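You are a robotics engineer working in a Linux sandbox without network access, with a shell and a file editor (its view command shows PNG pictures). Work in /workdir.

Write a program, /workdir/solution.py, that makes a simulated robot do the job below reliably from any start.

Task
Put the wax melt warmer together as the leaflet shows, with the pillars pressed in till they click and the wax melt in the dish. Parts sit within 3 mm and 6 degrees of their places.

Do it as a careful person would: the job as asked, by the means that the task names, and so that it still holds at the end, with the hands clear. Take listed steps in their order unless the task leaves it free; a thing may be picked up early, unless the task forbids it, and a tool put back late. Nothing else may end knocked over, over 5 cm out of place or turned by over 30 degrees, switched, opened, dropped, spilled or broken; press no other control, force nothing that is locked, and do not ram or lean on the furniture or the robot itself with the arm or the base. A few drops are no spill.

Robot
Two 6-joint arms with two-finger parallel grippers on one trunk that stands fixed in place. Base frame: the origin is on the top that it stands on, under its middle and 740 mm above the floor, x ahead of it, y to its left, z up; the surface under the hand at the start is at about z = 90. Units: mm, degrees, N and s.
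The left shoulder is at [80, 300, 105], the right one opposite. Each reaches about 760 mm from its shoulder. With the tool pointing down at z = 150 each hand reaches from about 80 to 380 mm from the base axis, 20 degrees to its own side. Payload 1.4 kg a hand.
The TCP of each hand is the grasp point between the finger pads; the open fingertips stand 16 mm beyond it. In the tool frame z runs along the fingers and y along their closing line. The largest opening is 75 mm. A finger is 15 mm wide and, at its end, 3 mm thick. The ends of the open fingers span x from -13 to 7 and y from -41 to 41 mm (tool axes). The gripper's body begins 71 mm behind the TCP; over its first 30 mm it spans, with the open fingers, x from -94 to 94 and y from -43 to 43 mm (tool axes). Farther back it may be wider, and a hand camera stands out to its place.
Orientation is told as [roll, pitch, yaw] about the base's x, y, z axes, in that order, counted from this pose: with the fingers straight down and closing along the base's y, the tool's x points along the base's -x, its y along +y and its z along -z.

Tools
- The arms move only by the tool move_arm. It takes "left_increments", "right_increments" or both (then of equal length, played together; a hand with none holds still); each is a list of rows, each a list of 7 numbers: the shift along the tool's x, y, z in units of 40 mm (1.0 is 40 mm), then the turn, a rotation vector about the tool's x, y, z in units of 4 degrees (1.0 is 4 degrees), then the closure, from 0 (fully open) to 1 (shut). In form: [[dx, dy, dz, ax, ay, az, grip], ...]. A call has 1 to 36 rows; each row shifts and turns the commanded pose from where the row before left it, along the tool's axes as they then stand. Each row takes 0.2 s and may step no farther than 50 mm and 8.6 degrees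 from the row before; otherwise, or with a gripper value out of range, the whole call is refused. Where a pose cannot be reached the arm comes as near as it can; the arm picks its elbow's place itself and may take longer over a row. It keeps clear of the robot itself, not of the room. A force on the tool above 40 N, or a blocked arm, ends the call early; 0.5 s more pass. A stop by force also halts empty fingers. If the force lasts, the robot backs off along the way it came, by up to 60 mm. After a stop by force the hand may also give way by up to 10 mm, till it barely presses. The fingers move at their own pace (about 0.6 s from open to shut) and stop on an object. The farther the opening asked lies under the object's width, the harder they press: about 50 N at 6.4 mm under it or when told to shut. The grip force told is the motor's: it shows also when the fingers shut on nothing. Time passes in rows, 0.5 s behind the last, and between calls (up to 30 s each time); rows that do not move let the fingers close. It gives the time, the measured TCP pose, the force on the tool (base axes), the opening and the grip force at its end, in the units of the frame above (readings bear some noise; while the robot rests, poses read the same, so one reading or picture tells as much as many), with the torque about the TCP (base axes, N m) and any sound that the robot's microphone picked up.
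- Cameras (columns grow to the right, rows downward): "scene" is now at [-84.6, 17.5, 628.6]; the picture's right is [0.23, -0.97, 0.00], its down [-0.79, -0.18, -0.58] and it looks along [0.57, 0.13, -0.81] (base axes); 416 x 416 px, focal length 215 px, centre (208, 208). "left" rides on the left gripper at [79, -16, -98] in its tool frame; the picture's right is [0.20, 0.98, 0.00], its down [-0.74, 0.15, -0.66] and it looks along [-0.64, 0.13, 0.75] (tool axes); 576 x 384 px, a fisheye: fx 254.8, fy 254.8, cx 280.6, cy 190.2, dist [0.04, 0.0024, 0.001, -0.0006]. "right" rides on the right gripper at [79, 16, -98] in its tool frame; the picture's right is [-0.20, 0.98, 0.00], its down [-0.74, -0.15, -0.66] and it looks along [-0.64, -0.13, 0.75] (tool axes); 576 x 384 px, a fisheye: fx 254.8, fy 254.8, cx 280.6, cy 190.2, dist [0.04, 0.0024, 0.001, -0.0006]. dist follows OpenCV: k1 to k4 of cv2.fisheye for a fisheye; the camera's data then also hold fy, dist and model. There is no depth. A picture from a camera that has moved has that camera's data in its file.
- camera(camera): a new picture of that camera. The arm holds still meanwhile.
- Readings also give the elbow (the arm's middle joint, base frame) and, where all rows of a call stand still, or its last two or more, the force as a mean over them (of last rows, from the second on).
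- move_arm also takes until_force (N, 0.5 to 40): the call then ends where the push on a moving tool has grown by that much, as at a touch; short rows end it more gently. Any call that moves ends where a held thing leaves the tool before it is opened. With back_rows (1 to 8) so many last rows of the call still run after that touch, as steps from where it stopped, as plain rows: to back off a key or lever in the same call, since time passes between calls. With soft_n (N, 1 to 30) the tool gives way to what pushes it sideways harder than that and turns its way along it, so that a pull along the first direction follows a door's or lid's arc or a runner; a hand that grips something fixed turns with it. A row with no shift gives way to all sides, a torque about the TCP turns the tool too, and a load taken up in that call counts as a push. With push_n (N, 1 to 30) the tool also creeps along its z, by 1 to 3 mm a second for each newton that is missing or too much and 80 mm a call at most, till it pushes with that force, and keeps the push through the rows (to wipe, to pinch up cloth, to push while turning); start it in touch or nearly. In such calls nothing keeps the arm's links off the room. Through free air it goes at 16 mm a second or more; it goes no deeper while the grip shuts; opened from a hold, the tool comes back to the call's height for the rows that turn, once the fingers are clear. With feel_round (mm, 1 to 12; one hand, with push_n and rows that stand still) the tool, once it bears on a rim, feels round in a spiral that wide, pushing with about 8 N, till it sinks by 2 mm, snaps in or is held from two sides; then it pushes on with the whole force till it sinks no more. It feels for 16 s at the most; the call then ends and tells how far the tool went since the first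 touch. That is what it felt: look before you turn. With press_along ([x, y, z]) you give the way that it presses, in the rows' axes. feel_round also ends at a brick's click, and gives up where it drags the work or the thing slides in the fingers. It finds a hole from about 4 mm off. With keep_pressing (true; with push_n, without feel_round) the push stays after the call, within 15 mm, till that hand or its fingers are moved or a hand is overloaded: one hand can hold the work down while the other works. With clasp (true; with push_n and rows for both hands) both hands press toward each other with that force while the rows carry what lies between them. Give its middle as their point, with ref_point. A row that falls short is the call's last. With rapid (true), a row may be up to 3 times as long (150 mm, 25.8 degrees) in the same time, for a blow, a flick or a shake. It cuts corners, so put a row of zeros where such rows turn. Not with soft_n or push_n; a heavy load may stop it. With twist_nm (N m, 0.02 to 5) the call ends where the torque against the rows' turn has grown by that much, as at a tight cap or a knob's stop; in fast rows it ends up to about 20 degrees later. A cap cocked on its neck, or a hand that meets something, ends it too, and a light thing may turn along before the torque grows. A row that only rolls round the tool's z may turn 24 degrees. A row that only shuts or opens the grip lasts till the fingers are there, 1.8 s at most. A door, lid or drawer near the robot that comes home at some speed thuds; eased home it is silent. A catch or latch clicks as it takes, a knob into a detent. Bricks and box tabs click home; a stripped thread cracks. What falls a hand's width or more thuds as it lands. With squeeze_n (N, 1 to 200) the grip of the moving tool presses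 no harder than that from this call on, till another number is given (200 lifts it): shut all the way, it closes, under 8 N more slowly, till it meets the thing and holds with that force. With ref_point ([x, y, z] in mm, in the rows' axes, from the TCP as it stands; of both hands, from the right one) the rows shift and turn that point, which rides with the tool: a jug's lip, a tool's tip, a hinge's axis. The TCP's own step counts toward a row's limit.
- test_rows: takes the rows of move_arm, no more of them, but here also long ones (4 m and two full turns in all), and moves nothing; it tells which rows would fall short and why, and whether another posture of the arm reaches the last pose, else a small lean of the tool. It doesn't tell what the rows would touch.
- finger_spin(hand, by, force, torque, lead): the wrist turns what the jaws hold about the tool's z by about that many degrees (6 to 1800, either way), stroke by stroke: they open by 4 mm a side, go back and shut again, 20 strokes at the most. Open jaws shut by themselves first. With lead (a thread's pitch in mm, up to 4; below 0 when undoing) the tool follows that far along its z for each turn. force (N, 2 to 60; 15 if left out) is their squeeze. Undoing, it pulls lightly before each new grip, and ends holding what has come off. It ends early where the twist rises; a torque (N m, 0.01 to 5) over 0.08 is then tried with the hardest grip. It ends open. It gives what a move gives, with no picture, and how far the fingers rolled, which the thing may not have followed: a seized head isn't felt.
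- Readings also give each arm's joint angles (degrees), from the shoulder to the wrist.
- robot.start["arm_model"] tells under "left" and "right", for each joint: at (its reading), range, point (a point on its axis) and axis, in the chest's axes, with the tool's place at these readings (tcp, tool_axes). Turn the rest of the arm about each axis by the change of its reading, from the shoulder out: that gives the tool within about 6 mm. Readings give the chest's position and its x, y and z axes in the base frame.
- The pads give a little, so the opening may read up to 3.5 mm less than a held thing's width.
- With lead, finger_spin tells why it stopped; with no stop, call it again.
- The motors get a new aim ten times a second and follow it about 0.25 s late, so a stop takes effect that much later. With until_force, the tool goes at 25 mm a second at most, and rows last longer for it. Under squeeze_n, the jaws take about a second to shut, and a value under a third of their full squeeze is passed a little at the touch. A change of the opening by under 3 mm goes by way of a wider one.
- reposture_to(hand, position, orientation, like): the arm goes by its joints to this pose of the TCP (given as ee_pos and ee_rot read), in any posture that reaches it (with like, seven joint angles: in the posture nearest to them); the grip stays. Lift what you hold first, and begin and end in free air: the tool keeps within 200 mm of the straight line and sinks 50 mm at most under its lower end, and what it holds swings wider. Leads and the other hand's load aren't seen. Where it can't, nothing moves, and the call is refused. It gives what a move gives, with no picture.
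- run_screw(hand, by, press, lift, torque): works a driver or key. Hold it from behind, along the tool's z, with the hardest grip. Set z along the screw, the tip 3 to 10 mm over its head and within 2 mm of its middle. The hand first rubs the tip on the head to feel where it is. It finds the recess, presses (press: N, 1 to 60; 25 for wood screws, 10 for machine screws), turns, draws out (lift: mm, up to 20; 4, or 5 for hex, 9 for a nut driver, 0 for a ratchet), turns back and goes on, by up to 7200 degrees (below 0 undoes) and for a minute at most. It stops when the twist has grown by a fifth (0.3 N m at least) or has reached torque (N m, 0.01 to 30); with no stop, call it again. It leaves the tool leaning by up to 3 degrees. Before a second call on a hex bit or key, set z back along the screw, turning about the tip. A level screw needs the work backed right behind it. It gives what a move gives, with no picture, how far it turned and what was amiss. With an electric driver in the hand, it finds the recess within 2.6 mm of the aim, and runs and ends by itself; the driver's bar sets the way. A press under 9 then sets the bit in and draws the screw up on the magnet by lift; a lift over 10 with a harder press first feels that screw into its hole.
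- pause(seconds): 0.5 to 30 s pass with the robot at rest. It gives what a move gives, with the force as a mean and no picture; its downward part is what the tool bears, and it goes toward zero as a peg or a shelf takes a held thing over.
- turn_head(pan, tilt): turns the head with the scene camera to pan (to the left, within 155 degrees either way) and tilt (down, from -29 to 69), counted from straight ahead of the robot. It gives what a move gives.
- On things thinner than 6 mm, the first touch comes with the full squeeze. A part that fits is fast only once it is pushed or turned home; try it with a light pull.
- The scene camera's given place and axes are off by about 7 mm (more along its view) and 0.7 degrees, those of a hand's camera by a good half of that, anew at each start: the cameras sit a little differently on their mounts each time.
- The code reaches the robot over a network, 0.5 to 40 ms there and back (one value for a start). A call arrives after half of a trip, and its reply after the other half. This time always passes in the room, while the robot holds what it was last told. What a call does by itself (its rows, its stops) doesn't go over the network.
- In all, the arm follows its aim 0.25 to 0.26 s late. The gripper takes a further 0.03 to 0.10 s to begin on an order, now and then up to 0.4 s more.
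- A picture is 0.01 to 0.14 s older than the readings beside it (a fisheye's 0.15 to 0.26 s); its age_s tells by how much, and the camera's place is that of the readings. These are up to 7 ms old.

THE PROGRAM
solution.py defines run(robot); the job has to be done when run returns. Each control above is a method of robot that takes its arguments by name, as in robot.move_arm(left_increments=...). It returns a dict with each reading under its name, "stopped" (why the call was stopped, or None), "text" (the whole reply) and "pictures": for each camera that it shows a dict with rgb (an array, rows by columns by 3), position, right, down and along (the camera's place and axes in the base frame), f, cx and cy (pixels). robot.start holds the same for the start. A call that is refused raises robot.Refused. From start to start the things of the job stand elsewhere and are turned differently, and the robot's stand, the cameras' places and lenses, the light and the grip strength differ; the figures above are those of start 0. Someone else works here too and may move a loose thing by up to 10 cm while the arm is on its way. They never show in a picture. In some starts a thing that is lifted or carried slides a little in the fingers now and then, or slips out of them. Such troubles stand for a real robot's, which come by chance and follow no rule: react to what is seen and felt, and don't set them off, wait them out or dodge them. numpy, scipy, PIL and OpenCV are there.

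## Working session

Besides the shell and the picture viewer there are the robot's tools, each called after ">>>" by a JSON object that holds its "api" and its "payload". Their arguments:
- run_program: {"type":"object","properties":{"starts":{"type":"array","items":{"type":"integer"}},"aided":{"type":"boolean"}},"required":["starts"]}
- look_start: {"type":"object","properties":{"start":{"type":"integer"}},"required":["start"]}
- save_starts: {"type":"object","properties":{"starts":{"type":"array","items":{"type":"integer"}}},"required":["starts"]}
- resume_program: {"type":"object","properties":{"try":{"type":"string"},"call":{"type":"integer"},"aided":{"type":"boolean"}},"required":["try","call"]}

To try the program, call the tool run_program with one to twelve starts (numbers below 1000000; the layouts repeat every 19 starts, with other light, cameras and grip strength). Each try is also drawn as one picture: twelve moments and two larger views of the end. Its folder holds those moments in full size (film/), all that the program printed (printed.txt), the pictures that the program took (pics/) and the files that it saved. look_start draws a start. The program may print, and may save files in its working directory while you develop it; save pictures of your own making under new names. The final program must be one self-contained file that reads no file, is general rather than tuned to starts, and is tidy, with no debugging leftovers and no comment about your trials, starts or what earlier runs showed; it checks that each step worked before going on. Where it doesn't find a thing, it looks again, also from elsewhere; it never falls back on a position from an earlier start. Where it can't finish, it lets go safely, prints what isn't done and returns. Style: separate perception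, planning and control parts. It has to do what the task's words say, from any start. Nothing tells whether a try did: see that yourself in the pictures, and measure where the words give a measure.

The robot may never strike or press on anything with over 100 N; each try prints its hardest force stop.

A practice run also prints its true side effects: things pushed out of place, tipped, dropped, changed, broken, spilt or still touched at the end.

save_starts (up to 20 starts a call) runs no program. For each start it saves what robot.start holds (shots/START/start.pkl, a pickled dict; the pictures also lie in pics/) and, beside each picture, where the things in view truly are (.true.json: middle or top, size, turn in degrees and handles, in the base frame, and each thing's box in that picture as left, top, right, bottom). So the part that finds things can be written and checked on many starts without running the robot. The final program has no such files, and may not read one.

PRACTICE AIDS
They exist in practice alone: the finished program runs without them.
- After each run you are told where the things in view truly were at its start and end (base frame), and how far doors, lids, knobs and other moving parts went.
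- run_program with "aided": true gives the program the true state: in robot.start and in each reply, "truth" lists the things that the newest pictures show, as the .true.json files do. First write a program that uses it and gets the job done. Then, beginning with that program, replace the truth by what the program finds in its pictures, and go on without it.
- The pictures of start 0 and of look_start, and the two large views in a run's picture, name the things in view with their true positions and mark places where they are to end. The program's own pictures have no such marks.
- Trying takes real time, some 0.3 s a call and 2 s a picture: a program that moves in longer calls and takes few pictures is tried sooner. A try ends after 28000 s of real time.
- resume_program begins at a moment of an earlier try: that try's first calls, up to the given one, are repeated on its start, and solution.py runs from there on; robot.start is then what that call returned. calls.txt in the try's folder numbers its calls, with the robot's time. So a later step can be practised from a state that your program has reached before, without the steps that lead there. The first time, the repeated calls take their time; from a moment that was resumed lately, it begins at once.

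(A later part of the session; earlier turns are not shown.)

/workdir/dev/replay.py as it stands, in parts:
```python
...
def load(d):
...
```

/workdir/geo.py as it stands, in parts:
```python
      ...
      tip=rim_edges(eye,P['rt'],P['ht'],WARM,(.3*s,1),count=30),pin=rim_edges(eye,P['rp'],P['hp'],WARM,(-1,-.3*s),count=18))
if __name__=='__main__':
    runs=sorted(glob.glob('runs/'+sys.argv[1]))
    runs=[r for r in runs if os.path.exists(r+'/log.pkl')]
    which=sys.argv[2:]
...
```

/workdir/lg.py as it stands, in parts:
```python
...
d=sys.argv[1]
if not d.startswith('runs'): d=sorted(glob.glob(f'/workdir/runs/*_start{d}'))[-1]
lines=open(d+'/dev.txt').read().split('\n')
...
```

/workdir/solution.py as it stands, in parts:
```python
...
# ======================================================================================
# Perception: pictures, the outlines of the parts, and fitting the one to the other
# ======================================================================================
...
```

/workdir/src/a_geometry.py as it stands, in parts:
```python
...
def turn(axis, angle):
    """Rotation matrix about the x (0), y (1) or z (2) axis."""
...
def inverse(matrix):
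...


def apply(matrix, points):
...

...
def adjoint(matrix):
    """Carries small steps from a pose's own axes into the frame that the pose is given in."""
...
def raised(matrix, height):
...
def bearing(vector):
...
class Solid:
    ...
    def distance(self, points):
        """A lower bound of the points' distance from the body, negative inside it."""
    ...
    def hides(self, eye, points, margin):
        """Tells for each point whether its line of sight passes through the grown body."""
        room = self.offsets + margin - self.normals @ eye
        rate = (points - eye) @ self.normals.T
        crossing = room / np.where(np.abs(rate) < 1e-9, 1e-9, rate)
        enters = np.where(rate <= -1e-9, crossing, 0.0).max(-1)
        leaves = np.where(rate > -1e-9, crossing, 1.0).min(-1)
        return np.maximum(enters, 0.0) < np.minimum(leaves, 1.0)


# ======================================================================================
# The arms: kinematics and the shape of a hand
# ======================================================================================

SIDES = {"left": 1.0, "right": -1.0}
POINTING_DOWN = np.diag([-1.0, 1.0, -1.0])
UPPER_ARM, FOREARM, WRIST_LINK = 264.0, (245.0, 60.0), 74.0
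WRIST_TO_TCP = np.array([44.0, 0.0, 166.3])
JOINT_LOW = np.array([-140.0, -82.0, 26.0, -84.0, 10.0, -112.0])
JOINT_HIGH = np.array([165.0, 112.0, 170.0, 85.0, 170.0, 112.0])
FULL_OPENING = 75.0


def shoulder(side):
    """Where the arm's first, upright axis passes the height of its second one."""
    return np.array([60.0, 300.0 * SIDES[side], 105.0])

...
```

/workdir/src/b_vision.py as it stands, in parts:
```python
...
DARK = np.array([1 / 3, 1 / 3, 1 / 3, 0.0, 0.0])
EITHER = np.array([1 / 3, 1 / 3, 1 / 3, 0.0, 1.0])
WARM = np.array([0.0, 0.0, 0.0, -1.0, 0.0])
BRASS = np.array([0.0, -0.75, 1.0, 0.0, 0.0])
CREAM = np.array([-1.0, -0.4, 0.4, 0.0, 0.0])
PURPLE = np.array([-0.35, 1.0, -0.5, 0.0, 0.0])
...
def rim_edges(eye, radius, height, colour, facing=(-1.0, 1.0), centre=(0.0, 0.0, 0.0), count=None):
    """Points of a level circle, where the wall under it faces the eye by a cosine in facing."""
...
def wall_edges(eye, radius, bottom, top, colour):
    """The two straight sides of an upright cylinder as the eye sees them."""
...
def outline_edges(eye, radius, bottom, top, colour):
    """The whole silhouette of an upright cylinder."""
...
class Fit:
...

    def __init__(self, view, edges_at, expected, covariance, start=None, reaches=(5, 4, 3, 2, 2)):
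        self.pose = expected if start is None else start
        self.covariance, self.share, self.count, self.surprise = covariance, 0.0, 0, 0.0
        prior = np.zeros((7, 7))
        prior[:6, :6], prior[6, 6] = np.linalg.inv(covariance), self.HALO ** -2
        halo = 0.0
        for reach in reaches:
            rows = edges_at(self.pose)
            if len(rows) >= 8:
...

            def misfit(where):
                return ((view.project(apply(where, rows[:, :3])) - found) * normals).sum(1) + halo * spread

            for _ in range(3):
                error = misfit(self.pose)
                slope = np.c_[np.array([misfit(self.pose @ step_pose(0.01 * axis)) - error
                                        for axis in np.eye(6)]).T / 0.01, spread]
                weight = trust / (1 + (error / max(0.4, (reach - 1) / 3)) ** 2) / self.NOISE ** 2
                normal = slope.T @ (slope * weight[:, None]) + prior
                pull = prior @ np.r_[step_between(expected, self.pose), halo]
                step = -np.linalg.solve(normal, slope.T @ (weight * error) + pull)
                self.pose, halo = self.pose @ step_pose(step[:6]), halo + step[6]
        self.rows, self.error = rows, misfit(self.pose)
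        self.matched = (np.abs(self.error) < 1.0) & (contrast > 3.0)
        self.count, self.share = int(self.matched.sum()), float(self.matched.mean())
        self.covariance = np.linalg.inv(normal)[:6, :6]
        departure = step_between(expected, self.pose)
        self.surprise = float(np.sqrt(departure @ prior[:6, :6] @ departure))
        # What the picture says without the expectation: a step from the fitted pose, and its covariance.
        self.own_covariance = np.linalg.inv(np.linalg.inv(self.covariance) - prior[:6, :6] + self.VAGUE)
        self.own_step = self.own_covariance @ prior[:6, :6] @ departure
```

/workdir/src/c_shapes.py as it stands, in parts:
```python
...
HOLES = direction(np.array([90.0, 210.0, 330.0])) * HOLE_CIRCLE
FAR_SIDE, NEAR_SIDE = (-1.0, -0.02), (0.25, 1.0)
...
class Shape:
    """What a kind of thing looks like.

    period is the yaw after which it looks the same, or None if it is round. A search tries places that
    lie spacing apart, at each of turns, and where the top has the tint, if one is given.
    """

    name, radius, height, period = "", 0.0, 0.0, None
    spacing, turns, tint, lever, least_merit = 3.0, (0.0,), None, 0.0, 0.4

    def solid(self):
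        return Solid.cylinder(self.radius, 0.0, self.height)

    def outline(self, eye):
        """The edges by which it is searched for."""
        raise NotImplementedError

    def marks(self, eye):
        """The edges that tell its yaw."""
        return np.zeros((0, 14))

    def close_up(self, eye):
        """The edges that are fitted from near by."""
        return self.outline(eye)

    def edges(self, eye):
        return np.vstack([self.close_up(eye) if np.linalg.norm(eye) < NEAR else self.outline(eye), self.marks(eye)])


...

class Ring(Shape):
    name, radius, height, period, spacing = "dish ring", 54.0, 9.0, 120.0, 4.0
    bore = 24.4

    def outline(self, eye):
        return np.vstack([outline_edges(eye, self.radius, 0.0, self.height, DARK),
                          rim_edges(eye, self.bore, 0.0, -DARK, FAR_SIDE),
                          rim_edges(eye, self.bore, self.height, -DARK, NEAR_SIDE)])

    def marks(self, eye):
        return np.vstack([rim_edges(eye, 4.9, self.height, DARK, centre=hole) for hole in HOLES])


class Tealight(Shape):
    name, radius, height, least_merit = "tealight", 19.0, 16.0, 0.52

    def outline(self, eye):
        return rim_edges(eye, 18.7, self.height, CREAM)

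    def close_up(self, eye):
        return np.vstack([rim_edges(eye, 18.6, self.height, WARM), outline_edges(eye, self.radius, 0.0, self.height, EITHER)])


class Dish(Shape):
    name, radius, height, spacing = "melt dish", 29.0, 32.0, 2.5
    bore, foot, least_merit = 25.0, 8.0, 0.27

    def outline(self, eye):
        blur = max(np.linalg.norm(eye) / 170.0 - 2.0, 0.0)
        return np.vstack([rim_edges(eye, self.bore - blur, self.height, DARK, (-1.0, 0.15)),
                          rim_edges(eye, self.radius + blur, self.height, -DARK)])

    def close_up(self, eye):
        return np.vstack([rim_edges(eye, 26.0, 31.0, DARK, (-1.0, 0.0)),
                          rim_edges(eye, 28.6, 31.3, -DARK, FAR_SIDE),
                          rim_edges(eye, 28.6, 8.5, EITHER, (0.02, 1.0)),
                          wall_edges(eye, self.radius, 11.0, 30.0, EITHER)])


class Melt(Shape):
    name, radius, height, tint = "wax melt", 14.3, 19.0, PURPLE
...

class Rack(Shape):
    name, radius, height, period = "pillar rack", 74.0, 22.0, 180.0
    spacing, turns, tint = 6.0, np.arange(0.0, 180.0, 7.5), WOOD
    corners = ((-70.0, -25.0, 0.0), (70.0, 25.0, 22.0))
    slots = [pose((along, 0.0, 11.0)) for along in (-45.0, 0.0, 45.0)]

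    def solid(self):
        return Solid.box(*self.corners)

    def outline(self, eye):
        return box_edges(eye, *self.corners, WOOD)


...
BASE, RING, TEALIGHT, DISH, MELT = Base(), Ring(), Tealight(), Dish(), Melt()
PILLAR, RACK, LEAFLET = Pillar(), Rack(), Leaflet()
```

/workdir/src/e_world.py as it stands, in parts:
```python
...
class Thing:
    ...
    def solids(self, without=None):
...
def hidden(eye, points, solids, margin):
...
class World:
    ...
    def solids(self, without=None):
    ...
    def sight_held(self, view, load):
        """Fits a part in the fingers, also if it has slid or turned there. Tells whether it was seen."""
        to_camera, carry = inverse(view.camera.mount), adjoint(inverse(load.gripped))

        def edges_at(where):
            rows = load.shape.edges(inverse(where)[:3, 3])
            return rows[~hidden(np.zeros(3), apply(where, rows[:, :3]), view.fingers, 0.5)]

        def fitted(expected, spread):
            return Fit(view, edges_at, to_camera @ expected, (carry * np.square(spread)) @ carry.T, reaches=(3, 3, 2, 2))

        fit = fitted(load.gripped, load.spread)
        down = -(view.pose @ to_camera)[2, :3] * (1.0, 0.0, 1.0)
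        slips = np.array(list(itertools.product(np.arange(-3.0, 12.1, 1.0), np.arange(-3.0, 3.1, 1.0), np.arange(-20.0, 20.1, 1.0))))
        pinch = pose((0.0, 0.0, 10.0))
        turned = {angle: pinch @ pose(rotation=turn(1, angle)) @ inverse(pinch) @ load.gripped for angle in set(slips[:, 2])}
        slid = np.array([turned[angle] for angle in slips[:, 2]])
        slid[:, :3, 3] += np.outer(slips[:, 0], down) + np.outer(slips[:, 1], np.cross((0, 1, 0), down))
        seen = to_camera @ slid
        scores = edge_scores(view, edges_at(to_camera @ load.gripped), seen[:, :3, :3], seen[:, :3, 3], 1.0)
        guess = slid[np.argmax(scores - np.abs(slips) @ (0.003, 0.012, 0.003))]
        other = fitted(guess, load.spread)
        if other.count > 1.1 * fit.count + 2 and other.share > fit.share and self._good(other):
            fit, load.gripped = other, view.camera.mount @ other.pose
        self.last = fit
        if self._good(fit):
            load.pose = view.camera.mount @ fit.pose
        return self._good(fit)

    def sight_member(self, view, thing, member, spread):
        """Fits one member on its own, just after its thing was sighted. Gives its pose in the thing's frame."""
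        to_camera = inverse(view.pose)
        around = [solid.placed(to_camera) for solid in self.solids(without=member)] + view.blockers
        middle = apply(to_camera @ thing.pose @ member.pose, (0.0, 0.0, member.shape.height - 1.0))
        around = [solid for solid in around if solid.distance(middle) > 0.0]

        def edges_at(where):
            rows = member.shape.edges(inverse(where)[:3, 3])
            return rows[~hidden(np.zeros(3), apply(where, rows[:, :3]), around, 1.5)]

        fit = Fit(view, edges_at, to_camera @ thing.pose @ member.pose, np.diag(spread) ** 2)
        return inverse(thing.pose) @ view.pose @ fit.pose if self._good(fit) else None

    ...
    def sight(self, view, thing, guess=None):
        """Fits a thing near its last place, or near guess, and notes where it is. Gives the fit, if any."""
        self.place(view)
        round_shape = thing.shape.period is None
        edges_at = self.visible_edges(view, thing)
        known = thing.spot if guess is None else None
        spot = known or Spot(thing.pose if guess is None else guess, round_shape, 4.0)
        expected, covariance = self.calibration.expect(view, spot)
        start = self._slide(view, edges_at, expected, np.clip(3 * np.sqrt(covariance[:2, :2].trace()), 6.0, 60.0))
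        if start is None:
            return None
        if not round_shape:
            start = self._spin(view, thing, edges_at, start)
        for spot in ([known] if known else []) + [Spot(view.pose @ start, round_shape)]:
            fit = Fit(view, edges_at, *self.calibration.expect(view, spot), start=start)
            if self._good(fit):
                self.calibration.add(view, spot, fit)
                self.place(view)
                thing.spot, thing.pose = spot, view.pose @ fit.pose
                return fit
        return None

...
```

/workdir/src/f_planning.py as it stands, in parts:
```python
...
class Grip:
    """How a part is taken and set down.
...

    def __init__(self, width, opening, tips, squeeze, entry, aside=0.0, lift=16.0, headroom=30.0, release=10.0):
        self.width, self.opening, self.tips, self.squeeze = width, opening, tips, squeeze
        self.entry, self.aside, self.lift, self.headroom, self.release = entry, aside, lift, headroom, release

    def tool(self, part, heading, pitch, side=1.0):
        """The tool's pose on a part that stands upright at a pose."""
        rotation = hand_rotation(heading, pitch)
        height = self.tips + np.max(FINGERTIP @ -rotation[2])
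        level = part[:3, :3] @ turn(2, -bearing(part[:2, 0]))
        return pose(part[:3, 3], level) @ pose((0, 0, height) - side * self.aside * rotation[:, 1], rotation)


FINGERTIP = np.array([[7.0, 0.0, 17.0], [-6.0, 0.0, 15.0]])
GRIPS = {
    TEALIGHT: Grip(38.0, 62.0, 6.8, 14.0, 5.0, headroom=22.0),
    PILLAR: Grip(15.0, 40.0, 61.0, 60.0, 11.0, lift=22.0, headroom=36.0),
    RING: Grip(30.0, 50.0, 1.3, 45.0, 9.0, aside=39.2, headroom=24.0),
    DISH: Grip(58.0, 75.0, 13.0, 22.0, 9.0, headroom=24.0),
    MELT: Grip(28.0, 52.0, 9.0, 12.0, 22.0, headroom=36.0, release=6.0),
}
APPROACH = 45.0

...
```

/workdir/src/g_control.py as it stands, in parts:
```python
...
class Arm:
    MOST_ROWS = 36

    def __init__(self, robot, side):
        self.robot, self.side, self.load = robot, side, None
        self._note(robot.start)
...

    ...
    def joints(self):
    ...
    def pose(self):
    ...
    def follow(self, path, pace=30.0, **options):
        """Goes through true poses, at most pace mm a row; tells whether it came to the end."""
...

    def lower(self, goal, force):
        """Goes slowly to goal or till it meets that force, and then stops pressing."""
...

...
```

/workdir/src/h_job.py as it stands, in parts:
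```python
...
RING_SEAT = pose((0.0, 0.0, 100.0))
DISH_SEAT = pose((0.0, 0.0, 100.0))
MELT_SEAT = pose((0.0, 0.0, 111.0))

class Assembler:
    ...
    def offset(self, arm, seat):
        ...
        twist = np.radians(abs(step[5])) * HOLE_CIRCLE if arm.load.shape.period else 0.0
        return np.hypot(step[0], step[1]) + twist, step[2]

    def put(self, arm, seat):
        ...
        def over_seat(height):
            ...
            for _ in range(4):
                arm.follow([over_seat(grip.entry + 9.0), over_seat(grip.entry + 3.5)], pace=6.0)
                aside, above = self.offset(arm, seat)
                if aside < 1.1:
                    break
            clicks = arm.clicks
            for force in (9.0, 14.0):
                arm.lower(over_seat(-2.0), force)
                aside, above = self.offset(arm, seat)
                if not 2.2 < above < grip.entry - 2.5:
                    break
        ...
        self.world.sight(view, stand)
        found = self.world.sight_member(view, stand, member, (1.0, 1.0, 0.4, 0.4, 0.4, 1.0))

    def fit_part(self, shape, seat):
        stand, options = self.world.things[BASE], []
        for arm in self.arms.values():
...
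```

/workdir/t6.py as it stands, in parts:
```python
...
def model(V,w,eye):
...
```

View /workdir/v/sv.png

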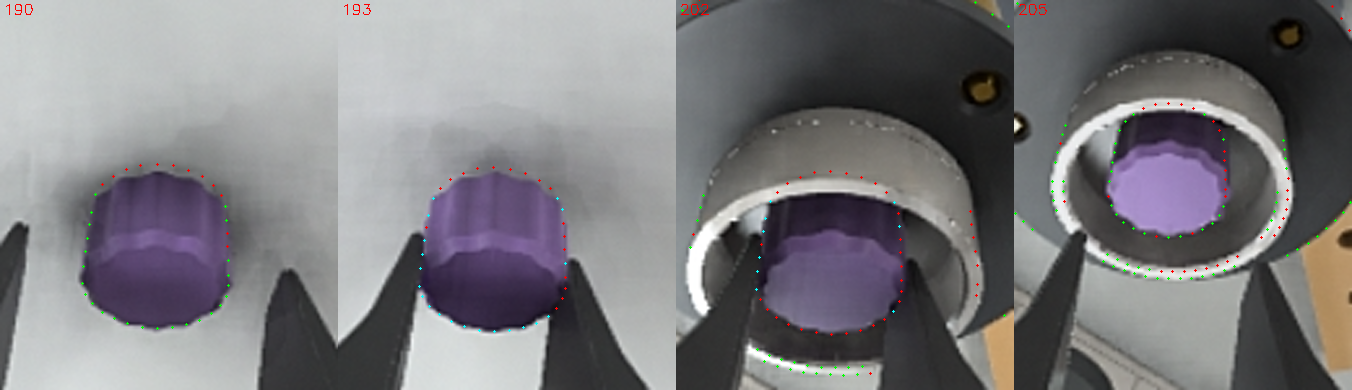

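```bash
cd /workdir && cat > ed.py <<'EOF'
def sub(f,a,b):
    f='/workdir/'+f;s=open(f).read()
    assert s.count(a)==1,(f,a,s.count(a))
    open(f,'w').write(s.replace(a,b))
def between(f,a,b,new):
    f='/workdir/'+f;s=open(f).read()
    assert s.count(a)==1,(f,a,s.count(a))
    i=s.index(a);j=s.index(b,i) if b else len(s)
    open(f,'w').write(s[:i]+new+s[j:])
EOF
python3 - <<'EOF'
from ed import *
f='src/a_geometry.py'
sub(f,'''        return np.maximum(enters, 0.0) < np.minimum(leaves, 1.0)
''','''        return np.maximum(enters, 0.0) < np.minimum(leaves, 1.0)


class Cup(Solid):
    """A body that can be looked into through a round mouth, which lies in the xy plane of a pose."""

    def __init__(self, body, mouth, radius):
        super().__init__(body.normals, body.offsets)
        self.mouth, self.radius = mouth, radius

    def placed(self, where):
        return Cup(super().placed(where), where @ self.mouth, self.radius)

    def hides(self, eye, points, margin):
        near, far = apply(inverse(self.mouth), eye), apply(inverse(self.mouth), points)
        crossing = near + (far - near) * (near[2] / (near[2] - far[:, 2:] + 1e-9))
        inside = (np.hypot(crossing[:, 0], crossing[:, 1]) < self.radius - margin) & (self.distance(points) < margin)
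        return super().hides(eye, points, margin) & ~inside
''')
f='src/c_shapes.py'
between(f,'class Ring(Shape):','class Rack(Shape):','''class Ring(Shape):
    name, radius, height, period, spacing = "dish ring", 54.0, 9.0, 120.0, 4.0
    bore = 25.0

    def outline(self, eye):
        return np.vstack([outline_edges(eye, self.radius, 0.0, self.height, DARK),
                          rim_edges(eye, self.bore, 0.0, -DARK, FAR_SIDE),
                          rim_edges(eye, self.bore, self.height, -DARK, NEAR_SIDE)])

    def close_up(self, eye):
        return np.vstack([outline_edges(eye, self.radius, 0.0, self.height, EITHER),
                          rim_edges(eye, self.bore, self.height, DARK, FAR_SIDE),
                          rim_edges(eye, self.bore, self.height, EITHER, NEAR_SIDE)])

    def marks(self, eye):
        return np.vstack([rim_edges(eye, 5.3, self.height, DARK, centre=hole, count=18) for hole in HOLES])


class Tealight(Shape):
    name, radius, height, least_merit = "tealight", 19.0, 16.0, 0.52

    def outline(self, eye):
        return rim_edges(eye, 18.7, self.height, CREAM)

    def close_up(self, eye):
        return np.vstack([rim_edges(eye, 18.4, self.height, 2.0 * WARM),
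                          outline_edges(eye, self.radius, 0.4, self.height, EITHER)])


class Dish(Shape):
    name, radius, height, spacing, least_merit = "melt dish", 29.0, 32.0, 2.5, 0.27
    bore, foot, floor = 26.1, 11.0, 15.5

    def solid(self):
        return Cup(super().solid(), pose((0.0, 0.0, self.height)), self.bore)

    def outline(self, eye):
        blur = max(np.linalg.norm(eye) / 170.0 - 2.0, 0.0)
        return np.vstack([rim_edges(eye, 25.0 - blur, self.height, DARK, (-1.0, 0.15)),
                          rim_edges(eye, self.radius + blur, self.height, -DARK)])

    def close_up(self, eye):
        return np.vstack([rim_edges(eye, self.bore, 31.3, DARK, (-1.0, 0.0)),
                          rim_edges(eye, self.radius, 31.5, -DARK, FAR_SIDE),
                          rim_edges(eye, self.radius, 10.4, EITHER, (0.02, 1.0)),
                          wall_edges(eye, self.radius, 13.0, 30.0, EITHER)])


class Melt(Shape):
    name, radius, height, tint, tolerance = "wax melt", 14.5, 19.0, PURPLE, 1.4

    def outline(self, eye):
        return np.vstack([rim_edges(eye, 13.8, self.height, PURPLE, FAR_SIDE, count=40),
                          rim_edges(eye, 13.4, 0.0, PURPLE, (0.02, 1.0), count=40),
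                          wall_edges(eye, 14.0, 3.0, 18.0, PURPLE)])


class Pillar(Shape):
    name, radius, height = "brass pillar", 7.5, 98.0
    spigot, shoulder = 11.0, 89.0

    def outline(self, eye):
        return np.vstack([wall_edges(eye, self.radius, self.spigot + 2, self.shoulder - 1, BRASS),
                          rim_edges(eye, self.radius, self.shoulder, BRASS, FAR_SIDE)])

    def close_up(self, eye):
        slant = np.hypot(*eye[:2]) / np.linalg.norm(eye)
        return np.vstack([wall_edges(eye, self.radius, self.spigot + 2, self.shoulder - 1, BRASS),
                          rim_edges(eye, self.radius, self.shoulder, WARM, (-0.7 * slant, 0.0), count=36),
                          rim_edges(eye, self.radius, self.spigot - 0.3, WARM, (0.0, 0.6 * slant), count=36),
                          rim_edges(eye, 4.8, 0.0, WARM, (0.3 * slant, 1.0), count=30),
                          rim_edges(eye, 2.0, self.height, WARM, (-1.0, -0.3 * slant), count=18)])


''')
sub(f,'spacing, turns, tint, lever, least_merit = 3.0, (0.0,), None, 0.0, 0.4','spacing, turns, tint, lever, least_merit, tolerance = 3.0, (0.0,), None, 0.0, 0.4, 1.0')
f='src/b_vision.py'
sub(f,'start=None, reaches=(5, 4, 3, 2, 2)):','start=None, reaches=(5, 4, 3, 2, 2), tolerance=1.0):')
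sub(f,'weight = trust / (1 + (error / max(0.4, (reach - 1) / 3)) ** 2) / self.NOISE ** 2','weight = trust / (1 + (error / max(0.4 * tolerance ** 2, (reach - 1) / 3)) ** 2) / self.NOISE ** 2')
sub(f,'(np.abs(self.error) < 1.0)','(np.abs(self.error) < tolerance)')
f='src/e_world.py'
sub(f,'''            return rows[~hidden(np.zeros(3), apply(where, rows[:, :3]), view.fingers, 0.5)]
''','''            return rows[~hidden(np.zeros(3), apply(where, rows[:, :3]), around, 0.5)]
''')
sub(f,'''adjoint(inverse(load.gripped))

''','''adjoint(inverse(load.gripped))
        around = view.fingers + [solid.placed(inverse(view.pose)) for solid in self.solids()]

''')
sub(f,'@ carry.T, reaches=(3, 3, 2, 2))','@ carry.T,\n                       reaches=(3, 3, 2, 2), tolerance=load.shape.tolerance)')
sub(f,'np.diag(spread) ** 2)\n        return inverse(thing.pose)','np.diag(spread) ** 2,\n                  tolerance=member.shape.tolerance)\n        return inverse(thing.pose)')
sub(f,'spot), start=start)','spot), start=start, tolerance=thing.shape.tolerance)')
sub(f,'around = [solid for solid in around if solid.distance(middle) > 0.0]','around = [solid for solid in around if solid.distance(middle) > 0.0 or isinstance(solid, Cup)]')
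f='src/f_planning.py'
sub(f,'''    def __init__(self, width, opening, tips, squeeze, entry, aside=0.0, lift=16.0, headroom=30.0, release=10.0):
        self.width, self.opening, self.tips, self.squeeze = width, opening, tips, squeeze
''','''    def __init__(self, width, opening, tips, pinch, squeeze, entry, aside=0.0, lift=16.0, headroom=30.0, release=10.0):
        self.width, self.opening, self.tips, self.pinch, self.squeeze = width, opening, tips, pinch, squeeze
''')
sub(f,'''        level = part[:3, :3] @ turn(2, -bearing(part[:2, 0]))
        return pose(part[:3, 3], level) @ pose((0, 0, height) - side * self.aside * rotation[:, 1], rotation)
''','''        level = part[:3, :3] @ turn(2, -bearing(part[:2, 0]))
        reach = (rotation @ (0.0, side * self.aside, self.pinch)) * (1.0, 1.0, 0.0)
        return pose(part[:3, 3], level) @ pose((0, 0, height) - reach, rotation)
''')
between(f,'GRIPS = {','APPROACH = ','''GRIPS = {
    TEALIGHT: Grip(38.0, 62.0, 6.8, 11.0, 14.0, 5.0, headroom=22.0),
    PILLAR: Grip(15.0, 40.0, 61.0, 0.0, 60.0, 11.0, lift=22.0, headroom=36.0),
    RING: Grip(29.0, 50.0, 1.3, 11.0, 45.0, 9.0, aside=39.5, headroom=24.0),
    DISH: Grip(58.0, 75.0, 15.0, 7.0, 22.0, 11.0, headroom=26.0),
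    MELT: Grip(28.0, 52.0, 7.0, 10.0, 12.0, 17.0, headroom=32.0, release=6.0),
}
''')
f='src/g_control.py'
sub(f,'''    def lower(self''','''    def edge_to(self, goal):
        """Comes down to goal with every joint arriving from the same side, so that its friction repeats."""
        self.follow([self.model.tool(self.model.joints(raised(goal, 6.0)) + self.WIND_UP), goal], pace=6.5)

    def lower(self''')
sub(f,'''    MOST_ROWS = 36
''','''    MOST_ROWS = 36
    WIND_UP = np.array([0.8, 0.0, 0.0, 0.0, 0.9, 0.9])
''')
f='src/h_job.py'
sub(f,'DISH_SEAT = pose((0.0, 0.0, 100.0))','DISH_SEAT = pose((0.0, 0.0, 98.0))')
sub(f,'MELT_SEAT = pose((0.0, 0.0, 111.0))','MELT_SEAT = pose((0.0, 0.0, 113.5))')
sub(f,'return np.hypot(step[0], step[1]) + twist, step[2]','return max(np.hypot(step[0], step[1]), twist), step[2]')
sub(f,'arm.follow([over_seat(grip.entry + 9.0), over_seat(grip.entry + 3.5)], pace=6.0)','arm.edge_to(over_seat(grip.entry + 3.5))')
sub(f,'if aside < 1.1:','if aside < 0.9:')
sub(f,'for force in (9.0, 14.0):','for force in (11.0, 18.0):')
sub(f,'if not 2.2 < above < grip.entry - 2.5:','if not 2.2 < above < grip.entry - 1.0:')
sub(f,'''        found = self.world.sight_member(view, stand, member, (1.0, 1.0, 0.4, 0.4, 0.4, 1.0))
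''','''        found = self.world.sight_member(view, stand, member, (1.0, 1.0, 0.4, 0.4, 0.4, 1.0))
        if found is not None and load.shape is not PILLAR:
            member.pose = pose((found[0, 3], found[1, 3], seat[2, 3]), seat[:3, :3])
''')
EOF
./build.sh
```

```text
1694 solution.py
```

>>> {"api": "run_program", "payload": {"starts": [0,1,3,4,7,8], "aided": true}}

```text
start 0: the program ran to its end; ended at 263 s after 190 calls; force stops 0; side effects: warmer melt is still touched; picture: runs/012_start0/film.png
truly, at the start (base frame, mm): slate base middle [151.0, 174.0, 11.0], turned -15.0 degrees; tealight middle [440.0, 365.0, 8.0], turned 94.0 degrees; dish ring middle [289.0, 40.0, 5.0], turned -89.0 degrees; melt dish middle [500.0, -48.0, 16.0], turned 100.0 degrees; wax melt middle [337.0, 184.0, 10.0], turned 149.0 degrees; brass pillar middle [501.0, 282.0, 60.0], turned -105.0 degrees; brass pillar middle [489.0, 238.0, 60.0], turned -105.0 degrees; brass pillar middle [478.0, 195.0, 60.0], turned -105.0 degrees; pillar rack middle [489.0, 238.0, 11.0], turned -105.0 degrees; warmer leaflet middle [672.0, 183.0, 133.0], turned -135.0 degrees; second window handle middle [555.0, -263.0, 487.0], turned to 0.0 degrees (shut 0.0, open 90.0)
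truly, at the end (base frame, mm): slate base middle [152.0, 173.0, 11.0], turned -15.0 degrees; dish ring middle [152.0, 173.0, 105.0], turned -135.0 degrees; melt dish middle [153.0, 173.0, 114.0], turned 135.0 degrees; wax melt middle [153.0, 173.0, 157.0], turned 116.0 degrees; brass pillar middle [163.0, 214.0, 60.0], turned -99.0 degrees; brass pillar middle [110.0, 162.0, 60.0], turned -127.0 degrees; pillar rack middle [490.0, 238.0, 11.0], turned -105.0 degrees; second window handle middle [555.0, -263.0, 487.0], turned to 0.0 degrees (shut 0.0, open 90.0)
truly, parts that move: second window handle turns from 0 (shut) to 90 (open) degrees: 0 at the start, 0 to 0 on the way, 0 at the end
<run_path>.Trouble: the base is not where it was

start 1: the program ran to its end; ended at 249 s after 180 calls; force stops 0; side effects: warmer dish is still touched; picture: runs/012_start1/film.png
truly, at the start (base frame, mm): slate base middle [207.0, 450.0, 11.0], turned -92.0 degrees; tealight middle [312.0, 339.0, 8.0], turned -91.0 degrees; dish ring middle [257.0, 147.0, 5.0], turned 153.0 degrees; melt dish middle [158.0, -30.0, 16.0], turned 49.0 degrees; wax melt middle [476.0, 384.0, 10.0], turned 151.0 degrees; brass pillar middle [423.0, 332.0, 60.0], turned -134.0 degrees; brass pillar middle [392.0, 300.0, 60.0], turned -134.0 degrees; brass pillar middle [361.0, 267.0, 60.0], turned -134.0 degrees; pillar rack middle [392.0, 300.0, 11.0], turned -134.0 degrees; warmer leaflet middle [635.0, 183.0, 133.0], turned -149.0 degrees
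truly, at the end (base frame, mm): slate base middle [206.0, 450.0, 11.0], turned -92.0 degrees; dish ring middle [206.0, 450.0, 105.0], turned -92.0 degrees; melt dish middle [208.0, 453.0, 136.0], turned 164.0 degrees; wax melt middle [476.0, 384.0, 10.0], turned 151.0 degrees; brass pillar middle [184.0, 413.0, 60.0], turned -69.0 degrees; pillar rack middle [392.0, 300.0, 11.0], turned -134.0 degrees
truly, parts that move: second window handle turns from 0 (shut) to 90 (open) degrees: 0 at the start, 0 to 0 on the way, 0 at the end
<run_path>.Trouble: the melt dish does not go into its seat

start 3: the program ran to its end; ended at 248 s after 189 calls; force stops 0; side effects: none; picture: runs/012_start3/film.png
truly, at the start (base frame, mm): slate base middle [348.0, 259.0, 11.0], turned -125.0 degrees; tealight middle [630.0, 414.0, 8.0], turned -39.0 degrees; dish ring middle [198.0, 110.0, 5.0], turned -105.0 degrees; melt dish middle [318.0, -79.0, 16.0], turned 165.0 degrees; wax melt middle [427.0, -35.0, 10.0], turned -83.0 degrees; brass pillar middle [500.0, 400.0, 60.0], turned -131.0 degrees; brass pillar middle [471.0, 366.0, 60.0], turned -131.0 degrees; brass pillar middle [442.0, 331.0, 60.0], turned -131.0 degrees; pillar rack middle [471.0, 366.0, 11.0], turned -131.0 degrees; second window handle middle [590.0, -228.0, 487.0], turned to 0.0 degrees (shut 0.0, open 90.0)
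truly, at the end (base frame, mm): slate base middle [348.0, 258.0, 11.0], turned -125.0 degrees; tealight middle [348.0, 258.0, 25.0], turned -74.0 degrees; dish ring middle [348.0, 258.0, 105.0], turned -5.0 degrees; melt dish middle [348.0, 259.0, 114.0], turned -144.0 degrees; wax melt middle [349.0, 257.0, 123.0], turned -52.0 degrees; brass pillar middle [309.0, 240.0, 60.0], turned -160.0 degrees; brass pillar middle [352.0, 301.0, 60.0], turned -155.0 degrees; brass pillar middle [383.0, 234.0, 60.0], turned -134.0 degrees; pillar rack middle [471.0, 366.0, 11.0], turned -131.0 degrees; warmer leaflet middle [680.0, 238.0, 133.0], turned -140.0 degrees
truly, parts that move: second window handle turns from 0 (shut) to 90 (open) degrees: 0 at the start, 0 to 0 on the way, 0 at the end

start 4: the program ran to its end; ended at 160 s after 128 calls; force stops 0; side effects: warmer pillar1 is still touched; picture: runs/012_start4/film.png
truly, at the start (base frame, mm): slate base middle [239.0, 226.0, 11.0], turned -123.0 degrees; tealight middle [246.0, 367.0, 8.0], turned -132.0 degrees; dish ring middle [150.0, 38.0, 5.0], turned 54.0 degrees; melt dish middle [395.0, 47.0, 16.0], turned 35.0 degrees; wax melt middle [467.0, 151.0, 10.0], turned -97.0 degrees; brass pillar middle [471.0, 282.0, 60.0], turned -159.0 degrees; brass pillar middle [429.0, 266.0, 60.0], turned -159.0 degrees; brass pillar middle [387.0, 250.0, 60.0], turned -159.0 degrees; pillar rack middle [429.0, 266.0, 11.0], turned -159.0 degrees; warmer leaflet middle [701.0, 136.0, 133.0], turned -136.0 degrees; second window handle middle [555.0, -263.0, 487.0], turned to 0.0 degrees (shut 0.0, open 90.0)
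truly, at the end (base frame, mm): slate base middle [238.0, 226.0, 11.0], turned -123.0 degrees; tealight middle [239.0, 226.0, 25.0], turned -178.0 degrees; dish ring middle [150.0, 38.0, 5.0], turned 54.0 degrees; melt dish middle [395.0, 47.0, 16.0], turned 35.0 degrees; wax melt middle [467.0, 151.0, 10.0], turned -97.0 degrees; brass pillar middle [196.0, 205.0, 102.0], turned -164.0 degrees; brass pillar middle [240.0, 269.0, 60.0], turned -134.0 degrees; brass pillar middle [275.0, 203.0, 60.0], turned 169.0 degrees; pillar rack middle [429.0, 266.0, 11.0], turned -159.0 degrees; second window handle middle [555.0, -263.0, 487.0], turned to 0.0 degrees (shut 0.0, open 90.0)
truly, parts that move: second window handle turns from 0 (shut) to 90 (open) degrees: 0 at the start, 0 to 0 on the way, 0 at the end
<run_path>.Trouble: the base is not where it was

start 7: the program ran to its end; ended at 247 s after 188 calls; force stops 0; side effects: none; picture: runs/012_start7/film.png
truly, at the start (base frame, mm): slate base middle [328.0, 232.0, 11.0], turned 142.0 degrees; tealight middle [297.0, 380.0, 8.0], turned 55.0 degrees; dish ring middle [253.0, 109.0, 5.0], turned -131.0 degrees; melt dish middle [392.0, 6.0, 16.0], turned -92.0 degrees; wax melt middle [181.0, 444.0, 10.0], turned -96.0 degrees; brass pillar middle [561.0, 348.0, 60.0], turned -135.0 degrees; brass pillar middle [529.0, 316.0, 60.0], turned -135.0 degrees; brass pillar middle [497.0, 284.0, 60.0], turned -135.0 degrees; second window handle middle [555.0, -193.0, 487.0], turned to 0.0 degrees (shut 0.0, open 90.0); pillar rack middle [529.0, 316.0, 11.0], turned -135.0 degrees
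truly, at the end (base frame, mm): slate base middle [328.0, 232.0, 11.0], turned 142.0 degrees; tealight middle [329.0, 233.0, 25.0], turned 22.0 degrees; dish ring middle [329.0, 232.0, 105.0], turned -98.0 degrees; melt dish middle [329.0, 233.0, 114.0], turned -65.0 degrees; wax melt middle [330.0, 233.0, 123.0], turned 169.0 degrees; brass pillar middle [312.0, 272.0, 60.0], turned -148.0 degrees; brass pillar middle [302.0, 198.0, 60.0], turned -175.0 degrees; brass pillar middle [371.0, 226.0, 60.0], turned -177.0 degrees; pillar rack middle [529.0, 316.0, 11.0], turned -135.0 degrees; second window handle middle [555.0, -193.0, 487.0], turned to 0.0 degrees (shut 0.0, open 90.0); warmer leaflet middle [666.0, 185.0, 133.0], turned -137.0 degrees
truly, parts that move: second window handle turns from 0 (shut) to 90 (open) degrees: 0 at the start, 0 to 0 on the way, 0 at the end

start 8: the program ran to its end; ended at 261 s after 179 calls; force stops 0; side effects: none; picture: runs/012_start8/film.png
truly, at the start (base frame, mm): slate base middle [378.0, 426.0, 11.0], turned 133.0 degrees; tealight middle [243.0, 180.0, 8.0], turned -80.0 degrees; dish ring middle [191.0, 22.0, 5.0], turned 170.0 degrees; melt dish middle [381.0, -64.0, 16.0], turned 176.0 degrees; wax melt middle [632.0, 328.0, 10.0], turned -138.0 degrees; brass pillar middle [394.0, 253.0, 60.0], turned -153.0 degrees; brass pillar middle [354.0, 232.0, 60.0], turned -153.0 degrees; brass pillar middle [314.0, 212.0, 60.0], turned -153.0 degrees; pillar rack middle [354.0, 232.0, 11.0], turned -153.0 degrees; warmer leaflet middle [635.0, 109.0, 133.0], turned -136.0 degrees; second window handle middle [555.0, -263.0, 487.0], turned to 0.0 degrees (shut 0.0, open 90.0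)
truly, at the end (base frame, mm): slate base middle [378.0, 426.0, 11.0], turned 133.0 degrees; tealight middle [377.0, 426.0, 25.0], turned 51.0 degrees; dish ring middle [378.0, 426.0, 105.0], turned -107.0 degrees; melt dish middle [378.0, 427.0, 114.0], turned -113.0 degrees; wax melt middle [376.0, 426.0, 123.0], turned -119.0 degrees; brass pillar middle [346.0, 396.0, 60.0], turned -126.0 degrees; brass pillar middle [368.0, 468.0, 60.0], turned -117.0 degrees; brass pillar middle [419.0, 413.0, 60.0], turned -102.0 degrees; pillar rack middle [354.0, 232.0, 11.0], turned -153.0 degrees; second window handle middle [555.0, -263.0, 487.0], turned to 0.0 degrees (shut 0.0, open 90.0); warmer leaflet middle [635.0, 109.0, 133.0], turned -136.0 degrees
truly, parts that move: second window handle turns from 0 (shut) to 90 (open) degrees: 0 at the start, 0 to 0 on the way, 0 at the end
```

```bash
cd /workdir && for s in 0 4; do echo "--- $s"; grep -v " picture " runs/012_start$s/dev.txt | grep -B9 -m1 TROUBLE | sed 's/  */ /g' | cut -c1-170; done; echo "--- 1"; python3 lg.py 1 "== take left melt dish" 42
```

```text
--- 0
 sight #185 wax melt ok sh 0.88 n 42 sur 1.2 [327.36 188.66 -0.44] yaw -158.8 tilt 0.1
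#186 move_arm left n=2 t=257.1 {'squeeze_n': 12.0} [337.1, 177.7, 24.6] F [0.2, -1.3, -1.0] w 28.1 12.0 
#187 move_arm left n=3 t=258.2 [337.1, 177.8, 39.0] F [-0.7, 0.1, -0.7] w 28.1 12.1 
 held wax melt ok sh 0.85 n 41 sur 2.3 [-0.98 0.11 -0.88 -0.14 0.33 0.02]
== put left 
#189 move_arm left n=19 t=262.9 [151.4, 162.1, 173.7] F [-0.4, -2.0, 1.7] w 28.1 12.3 
 held wax melt ok sh 0.83 n 40 sur 2.2 [-0.92 0.06 -0.9 -0.01 0.11 -0. ]
 sight #190 slate base BAD sh 0.45 n 58 sur 1.0 
 search slate base [(0.14, [139.0, 179.0]), (0.11, [231.0, 167.0])]
!! TROUBLE the base is not where it was
--- 4
 sight #123 pillar rack ok sh 0.86 n 83 sur 3.2 [416.06 276.82 -0.4 ] yaw 22.3 tilt 0.2
#124 move_arm left n=2 t=153.0 {'squeeze_n': 60.0} [477.7, 281.4, 87.6] F [2.3, -0.1, 1.3] w 13.7 59.0 
#125 move_arm left n=4 t=154.3 [478.0, 282.0, 108.8] F [-3.7, -0.1, -3.0] w 13.7 58.9 
 held brass pillar ok sh 0.70 n 46 sur 1.9 [-0.62 0.31 -0.51 -0.29 0.04 0.05]
== put left 
#127 move_arm left n=22 t=160.0 [197.7, 192.6, 130.9] F [-1.0, 0.4, -2.9] w 13.7 59.2 
 held brass pillar ok sh 0.88 n 57 sur 3.0 [ 0.03 0.71 -0.16 0.13 -0.78 0.04]
 sight #128 slate base BAD sh 0.93 n 151 sur 5.6 
 search slate base [(0.32, [219.0, 232.0])]
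!! TROUBLE the base is not where it was
--- 1
== take left melt dish 
#135 left n=1 t=196.1 [175.2, 440.3, 156.5] F [0.1, -0.5, 0.4] w 74.5 0.1 
 plan left 1.1 [-72. 15. 1.]
#136 left n=36 t=204.1 [146.3, 39.8, 115.6] F [-1.9, 3.5, -0.8] w 74.5 0.0 
#137 left n=3 t=205.2 [162.8, -8.1, 74.1] F [-1.1, 2.3, -0.1] w 74.5 0.1 
 sight #138 melt dish ok sh 0.82 n 77 sur 3.2 [166.97 -33.69 1.75] yaw 161.1 tilt 0.3
#139 left n=5 t=207.1 [165.1, -16.2, 41.5] F [0.1, -0.1, 0.9] w 74.5 0.0 
 sight #140 melt dish ok sh 0.79 n 74 sur 3.1 [166.93 -32.87 1.5] yaw 161.1 tilt 0.2
#141 left n=2 t=208.3 [165.5, -16.8, 31.0] F [-1.9, 3.0, -0.1] w 74.5 0.1 
 sight #142 melt dish ok sh 0.63 n 59 sur 2.3 [167.23 -33.66 1.22] yaw 161.1 tilt 0.2
#143 left n=2 t=210.8 {'squeeze_n': 22.0} [166.1, -17.6, 31.3] F [-0.6, -0.1, -0.2] w 57.9 18.0 
#144 left n=3 t=211.9 [165.6, -16.5, 44.8] F [-1.0, 0.2, -2.0] w 57.8 17.9 
 held melt dish ok sh 0.72 n 68 sur 3.1 [1.62 0.07 -0.82 -0.26 -0.31 0.05]
== put left 
#146 left n=34 t=219.7 [209.1, 439.3, 157.0] F [-1.0, -0.8, -1.7] w 57.8 17.8 
 held melt dish BAD sh 0.52 n 49 sur 5.0 [1.62 0.07 -0.82 -0.26 -0.31 0.05]
 sight #147 slate base ok sh 0.90 n 104 sur 4.0 [218.93 449.57 -0.61] yaw -92.7 tilt 0.1
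 offset [3.4 30.37]
#148 left n=3 t=221.2 [211.8, 442.1, 141.3] F [0.3, -0.1, 0.7] w 57.8 17.8 
 held melt dish BAD sh 0.46 n 43 sur 3.6 [1.62 0.07 -0.82 -0.26 -0.31 0.05]
 sight #149 slate base ok sh 0.88 n 92 sur 1.6 [217.11 448.19 -0.21] yaw -92.5 tilt 0.1
 offset [2.87 14.25]
#150 left n=3 t=222.8 [210.2, 440.1, 141.9] F [0.9, 0.4, 0.4] w 57.8 18.3 
 held melt dish BAD sh 0.52 n 49 sur 4.8 [1.62 0.07 -0.82 -0.26 -0.31 0.05]
 sight #151 slate base ok sh 0.88 n 95 sur 2.0 [216.59 447.84 -0.09] yaw -92.4 tilt 0.1
 offset [0.71 14.77]
#152 left n=6 t=225.1 {uf: 11.0} [208.6, 440.7, 128.9] F [-1.3, -1.7, 1.3] w 57.9 18.2 stopped in row 6 (left hand): FORCE; the comman {'stopped in row 6 (left hand)': "F
 held melt dish SLIP ok sh 0.55 n 52 sur 2.3 [2.51 -0.15 -2.51 -0.21 -1.85 0.09]
 sight #153 slate base ok sh 0.77 n 101 sur 2.5 [217.1 447.76 0.24] yaw -92.5 tilt 0.2
 offset [0.83 3.11]
#154 left n=2 t=226.5 {uf: 18.0} [209.1, 440.2, 128.4] F [-2.3, -1.3, 16.1] w 57.9 17.6 
#155 left n=1 t=227.2 [209.7, 440.0, 129.0] F [-1.9, -1.7, 1.3] w 57.9 18.4 
 held melt dish BAD sh 0.51 n 49 sur 1.6 [2.51 -0.15 -2.51 -0.21 -1.85 0.09]
 sight #156 slate base ok sh 0.75 n 98 sur 1.3 [217.6 447.19 0.04] yaw -92.7 tilt 0.1
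 offset [1.31 2.85]
#157 left n=4 t=229.0 [209.5, 440.8, 152.0] F [-0.5, -0.7, -2.6] w 57.9 18.1 
#158 left n=1 t=229.8 [211.1, 441.6, 152.3] F [1.0, 0.7, 1.1] w 57.9 17.7 
 held melt dish BAD sh 0.49 n 47 sur 1.6 [2.51 -0.15 -2.51 -0.21 -1.85 0.09]
 sight #159 slate base ok sh 0.89 n 102 sur 1.3 [217.03 447.39 -0.39] yaw -92.6 tilt 0.1
 offset [0.52 26.72]
#160 left n=2 t=231.2 [210.3, 440.8, 139.9] F [-0.2, -0.2, 0.8] w 57.9 17.8 
 held melt dish BAD sh 0.53 n 51 sur 1.4 [2.51 -0.15 -2.51 -0.21 -1.85 0.09]
```

```bash
cd /workdir && rm -f v/sv.png; python3 sv.py 1 142,147,156 288 130 150 170 3 && cp v/sv.png v/a.png && python3 sv.py 0 190 288 120 460 240 2.9 && python3 -c "
import cv2,numpy as np
a=cv2.imread('v/a.png');b=cv2.imread('v/sv.png');W=max(a.shape[1],b.shape[1])
cv2.imwrite('v/sv.png',np.vstack([np.pad(x,((0,0),(0,W-x.shape[1]),(0,0))) for x in (a,b)]))"
```

```text
(510, 1350, 3)
(696, 1334, 3)
```

View /workdir/v/sv.png

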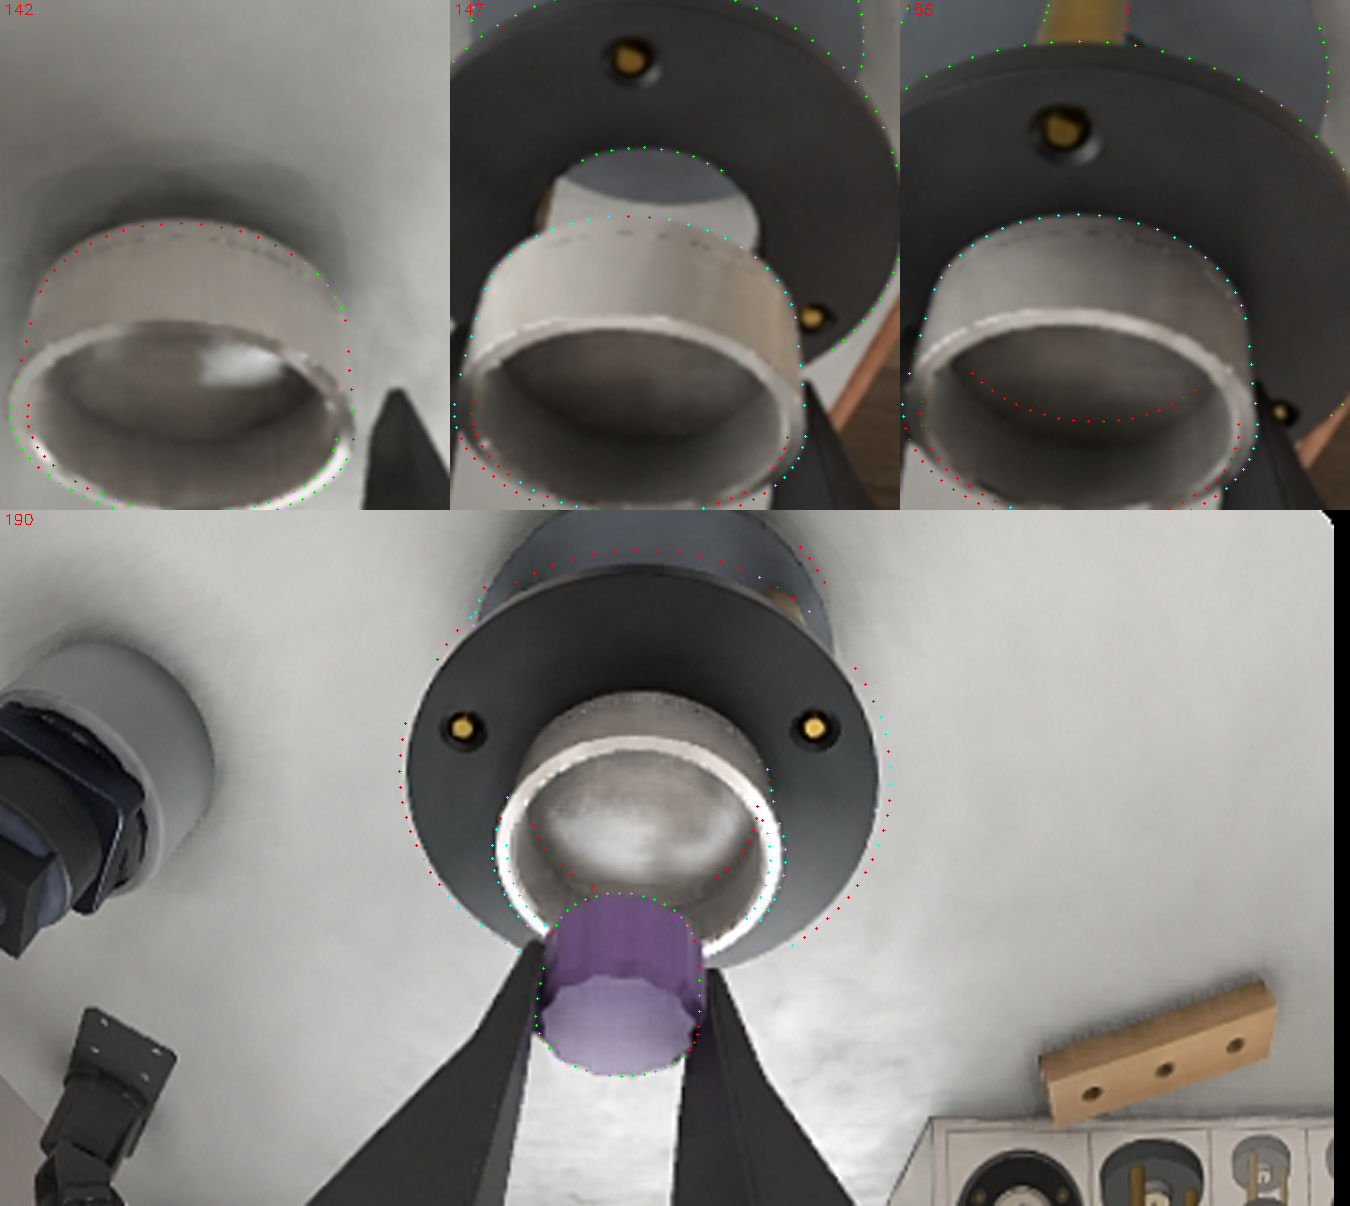

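```bash
cd /workdir && cat > rp.py <<'EOF'
"""Replays a logged run through the current code for as long as the calls agree in kind; collects sightings."""
import sys,glob,pickle,os
def replay(d,src=None,out='/tmp/rp'):
    import cv2,numpy as np
    if not d.startswith('runs'): d=sorted(glob.glob(f'/workdir/runs/*_start{d}'))[-1]
    d=os.path.join('/workdir',d)
    L=pickle.load(open(d+'/log.pkl','rb'))
    def fat(r):
        r=dict(r)
        if r.get('pictures'): r['pictures']={k:dict(v,rgb=cv2.imdecode(v['rgb'],1)) for k,v in r['pictures'].items()}
        return r
    class End(BaseException): pass
    class R:
        class Refused(Exception): pass
        start=fat(L['calls'][0][2]);i=0
        def __getattr__(s,name):
            def call(**kw):
                R.i+=1
                if R.i>=len(L['calls']) or L['calls'][R.i][0]!=name: raise End()
                return fat(L['calls'][R.i][2])
            return call
    G={'__name__':'sol'};os.makedirs(out,exist_ok=True);os.chdir(out)
    exec(compile(open(src or d+'/solution.py').read(),src or d+'/solution.py','exec'),G)
    try: G['run'](R())
    except End: print('replay ended at',R.i,'of',len(L['calls']))
    os.chdir('/workdir')
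    return G,L
if __name__=='__main__':
    for d in sys.argv[1:]:
        G,L=replay(d,out=f'/tmp/rp{os.getpid()}')
        job=G['Trace'].job;cal=job.world.calibration;ids={}
        S=[(getattr(st.camera,'side','scene'),st.joints,st.told_pose,None if spot is None else ids.setdefault(spot,len(ids)),None if spot is None else spot.pose,p,step,cov) for st,spot,p,step,cov in cal.sightings]
        pickle.dump(dict(S=S,mount={s:a.model.told_mount for s,a in job.arms.items()},values={s:a.model.values for s,a in job.arms.items()},truth=L['calls'][0][2].get('truth')),open(f'v/sight_{d.replace("/","_")}.pkl','wb'))
        print(d,len(S),job.arms['left'].model.values.round(1))
EOF
export OMP_NUM_THREADS=1; (time python3 rp.py 0 1 3) 2>&1 | grep -v "^$\|user\|sys" & python3 rp.py 4 7 8; wait
```

```text
sol.Trouble: the base is not where it was
4 85 [ 4.2  0.4 -1.5  0.1 -0.6  0.  -1.8  0.7 -0.   5.1 -0.3 -0.4  0.  -0.4  0.3 -0.2  0.5  0.   1.4  1.2 -0.3 -0.4  0.3  0.1]
7 109 [ 1.9 -0.5 -1.8  0.2 -1.  -0.   0.1  0.1 -0.2  1.2  0.2  1.8  0.   0.3  0.2 -0.7 -0.6  0.   4.6  2.   1.3  0.2  0.5  0.1]
8 102 [-0.8  2.  -0.7 -0.1 -0.7 -0.   1.5 -0.1 -0.2 -0.2  2.6 -0.9  0.   0.3  0.3 -0.1 -0.9  0.  -0.7 -1.2  0.6 -0.3 -0.  -0.4]
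sol.Trouble: the base is not where it was
0 111 [ 1.9  2.7 -1.6 -0.  -1.3  0.  -1.   0.5  1.   2.8 -0.3  3.6  0.   0.2 -0.6 -1.4  0.9  0.   5.2  0.2  5.3 -0.1 -0.   0.3]
sol.Trouble: the melt dish does not go into its seat
1 108 [-1.7 -1.2  0.2  0.2  0.  -0.   0.6 -1.   0.2 -2.7  0.9  1.1  0.   0.2 -0.1 -0.2 -0.5  0.   3.8 -3.2  2.  -0.3  0.1 -0.1]
3 105 [ 0.4  0.  -3.3  0.2 -1.1 -0.   0.1  0.2  0.3  3.3 -2.2 -0.4  0.   0.4 -0.5 -0.8  0.5  0.   1.8  3.2 -3.   0.1 -0.1 -0.1]
real	2m31.723s
```

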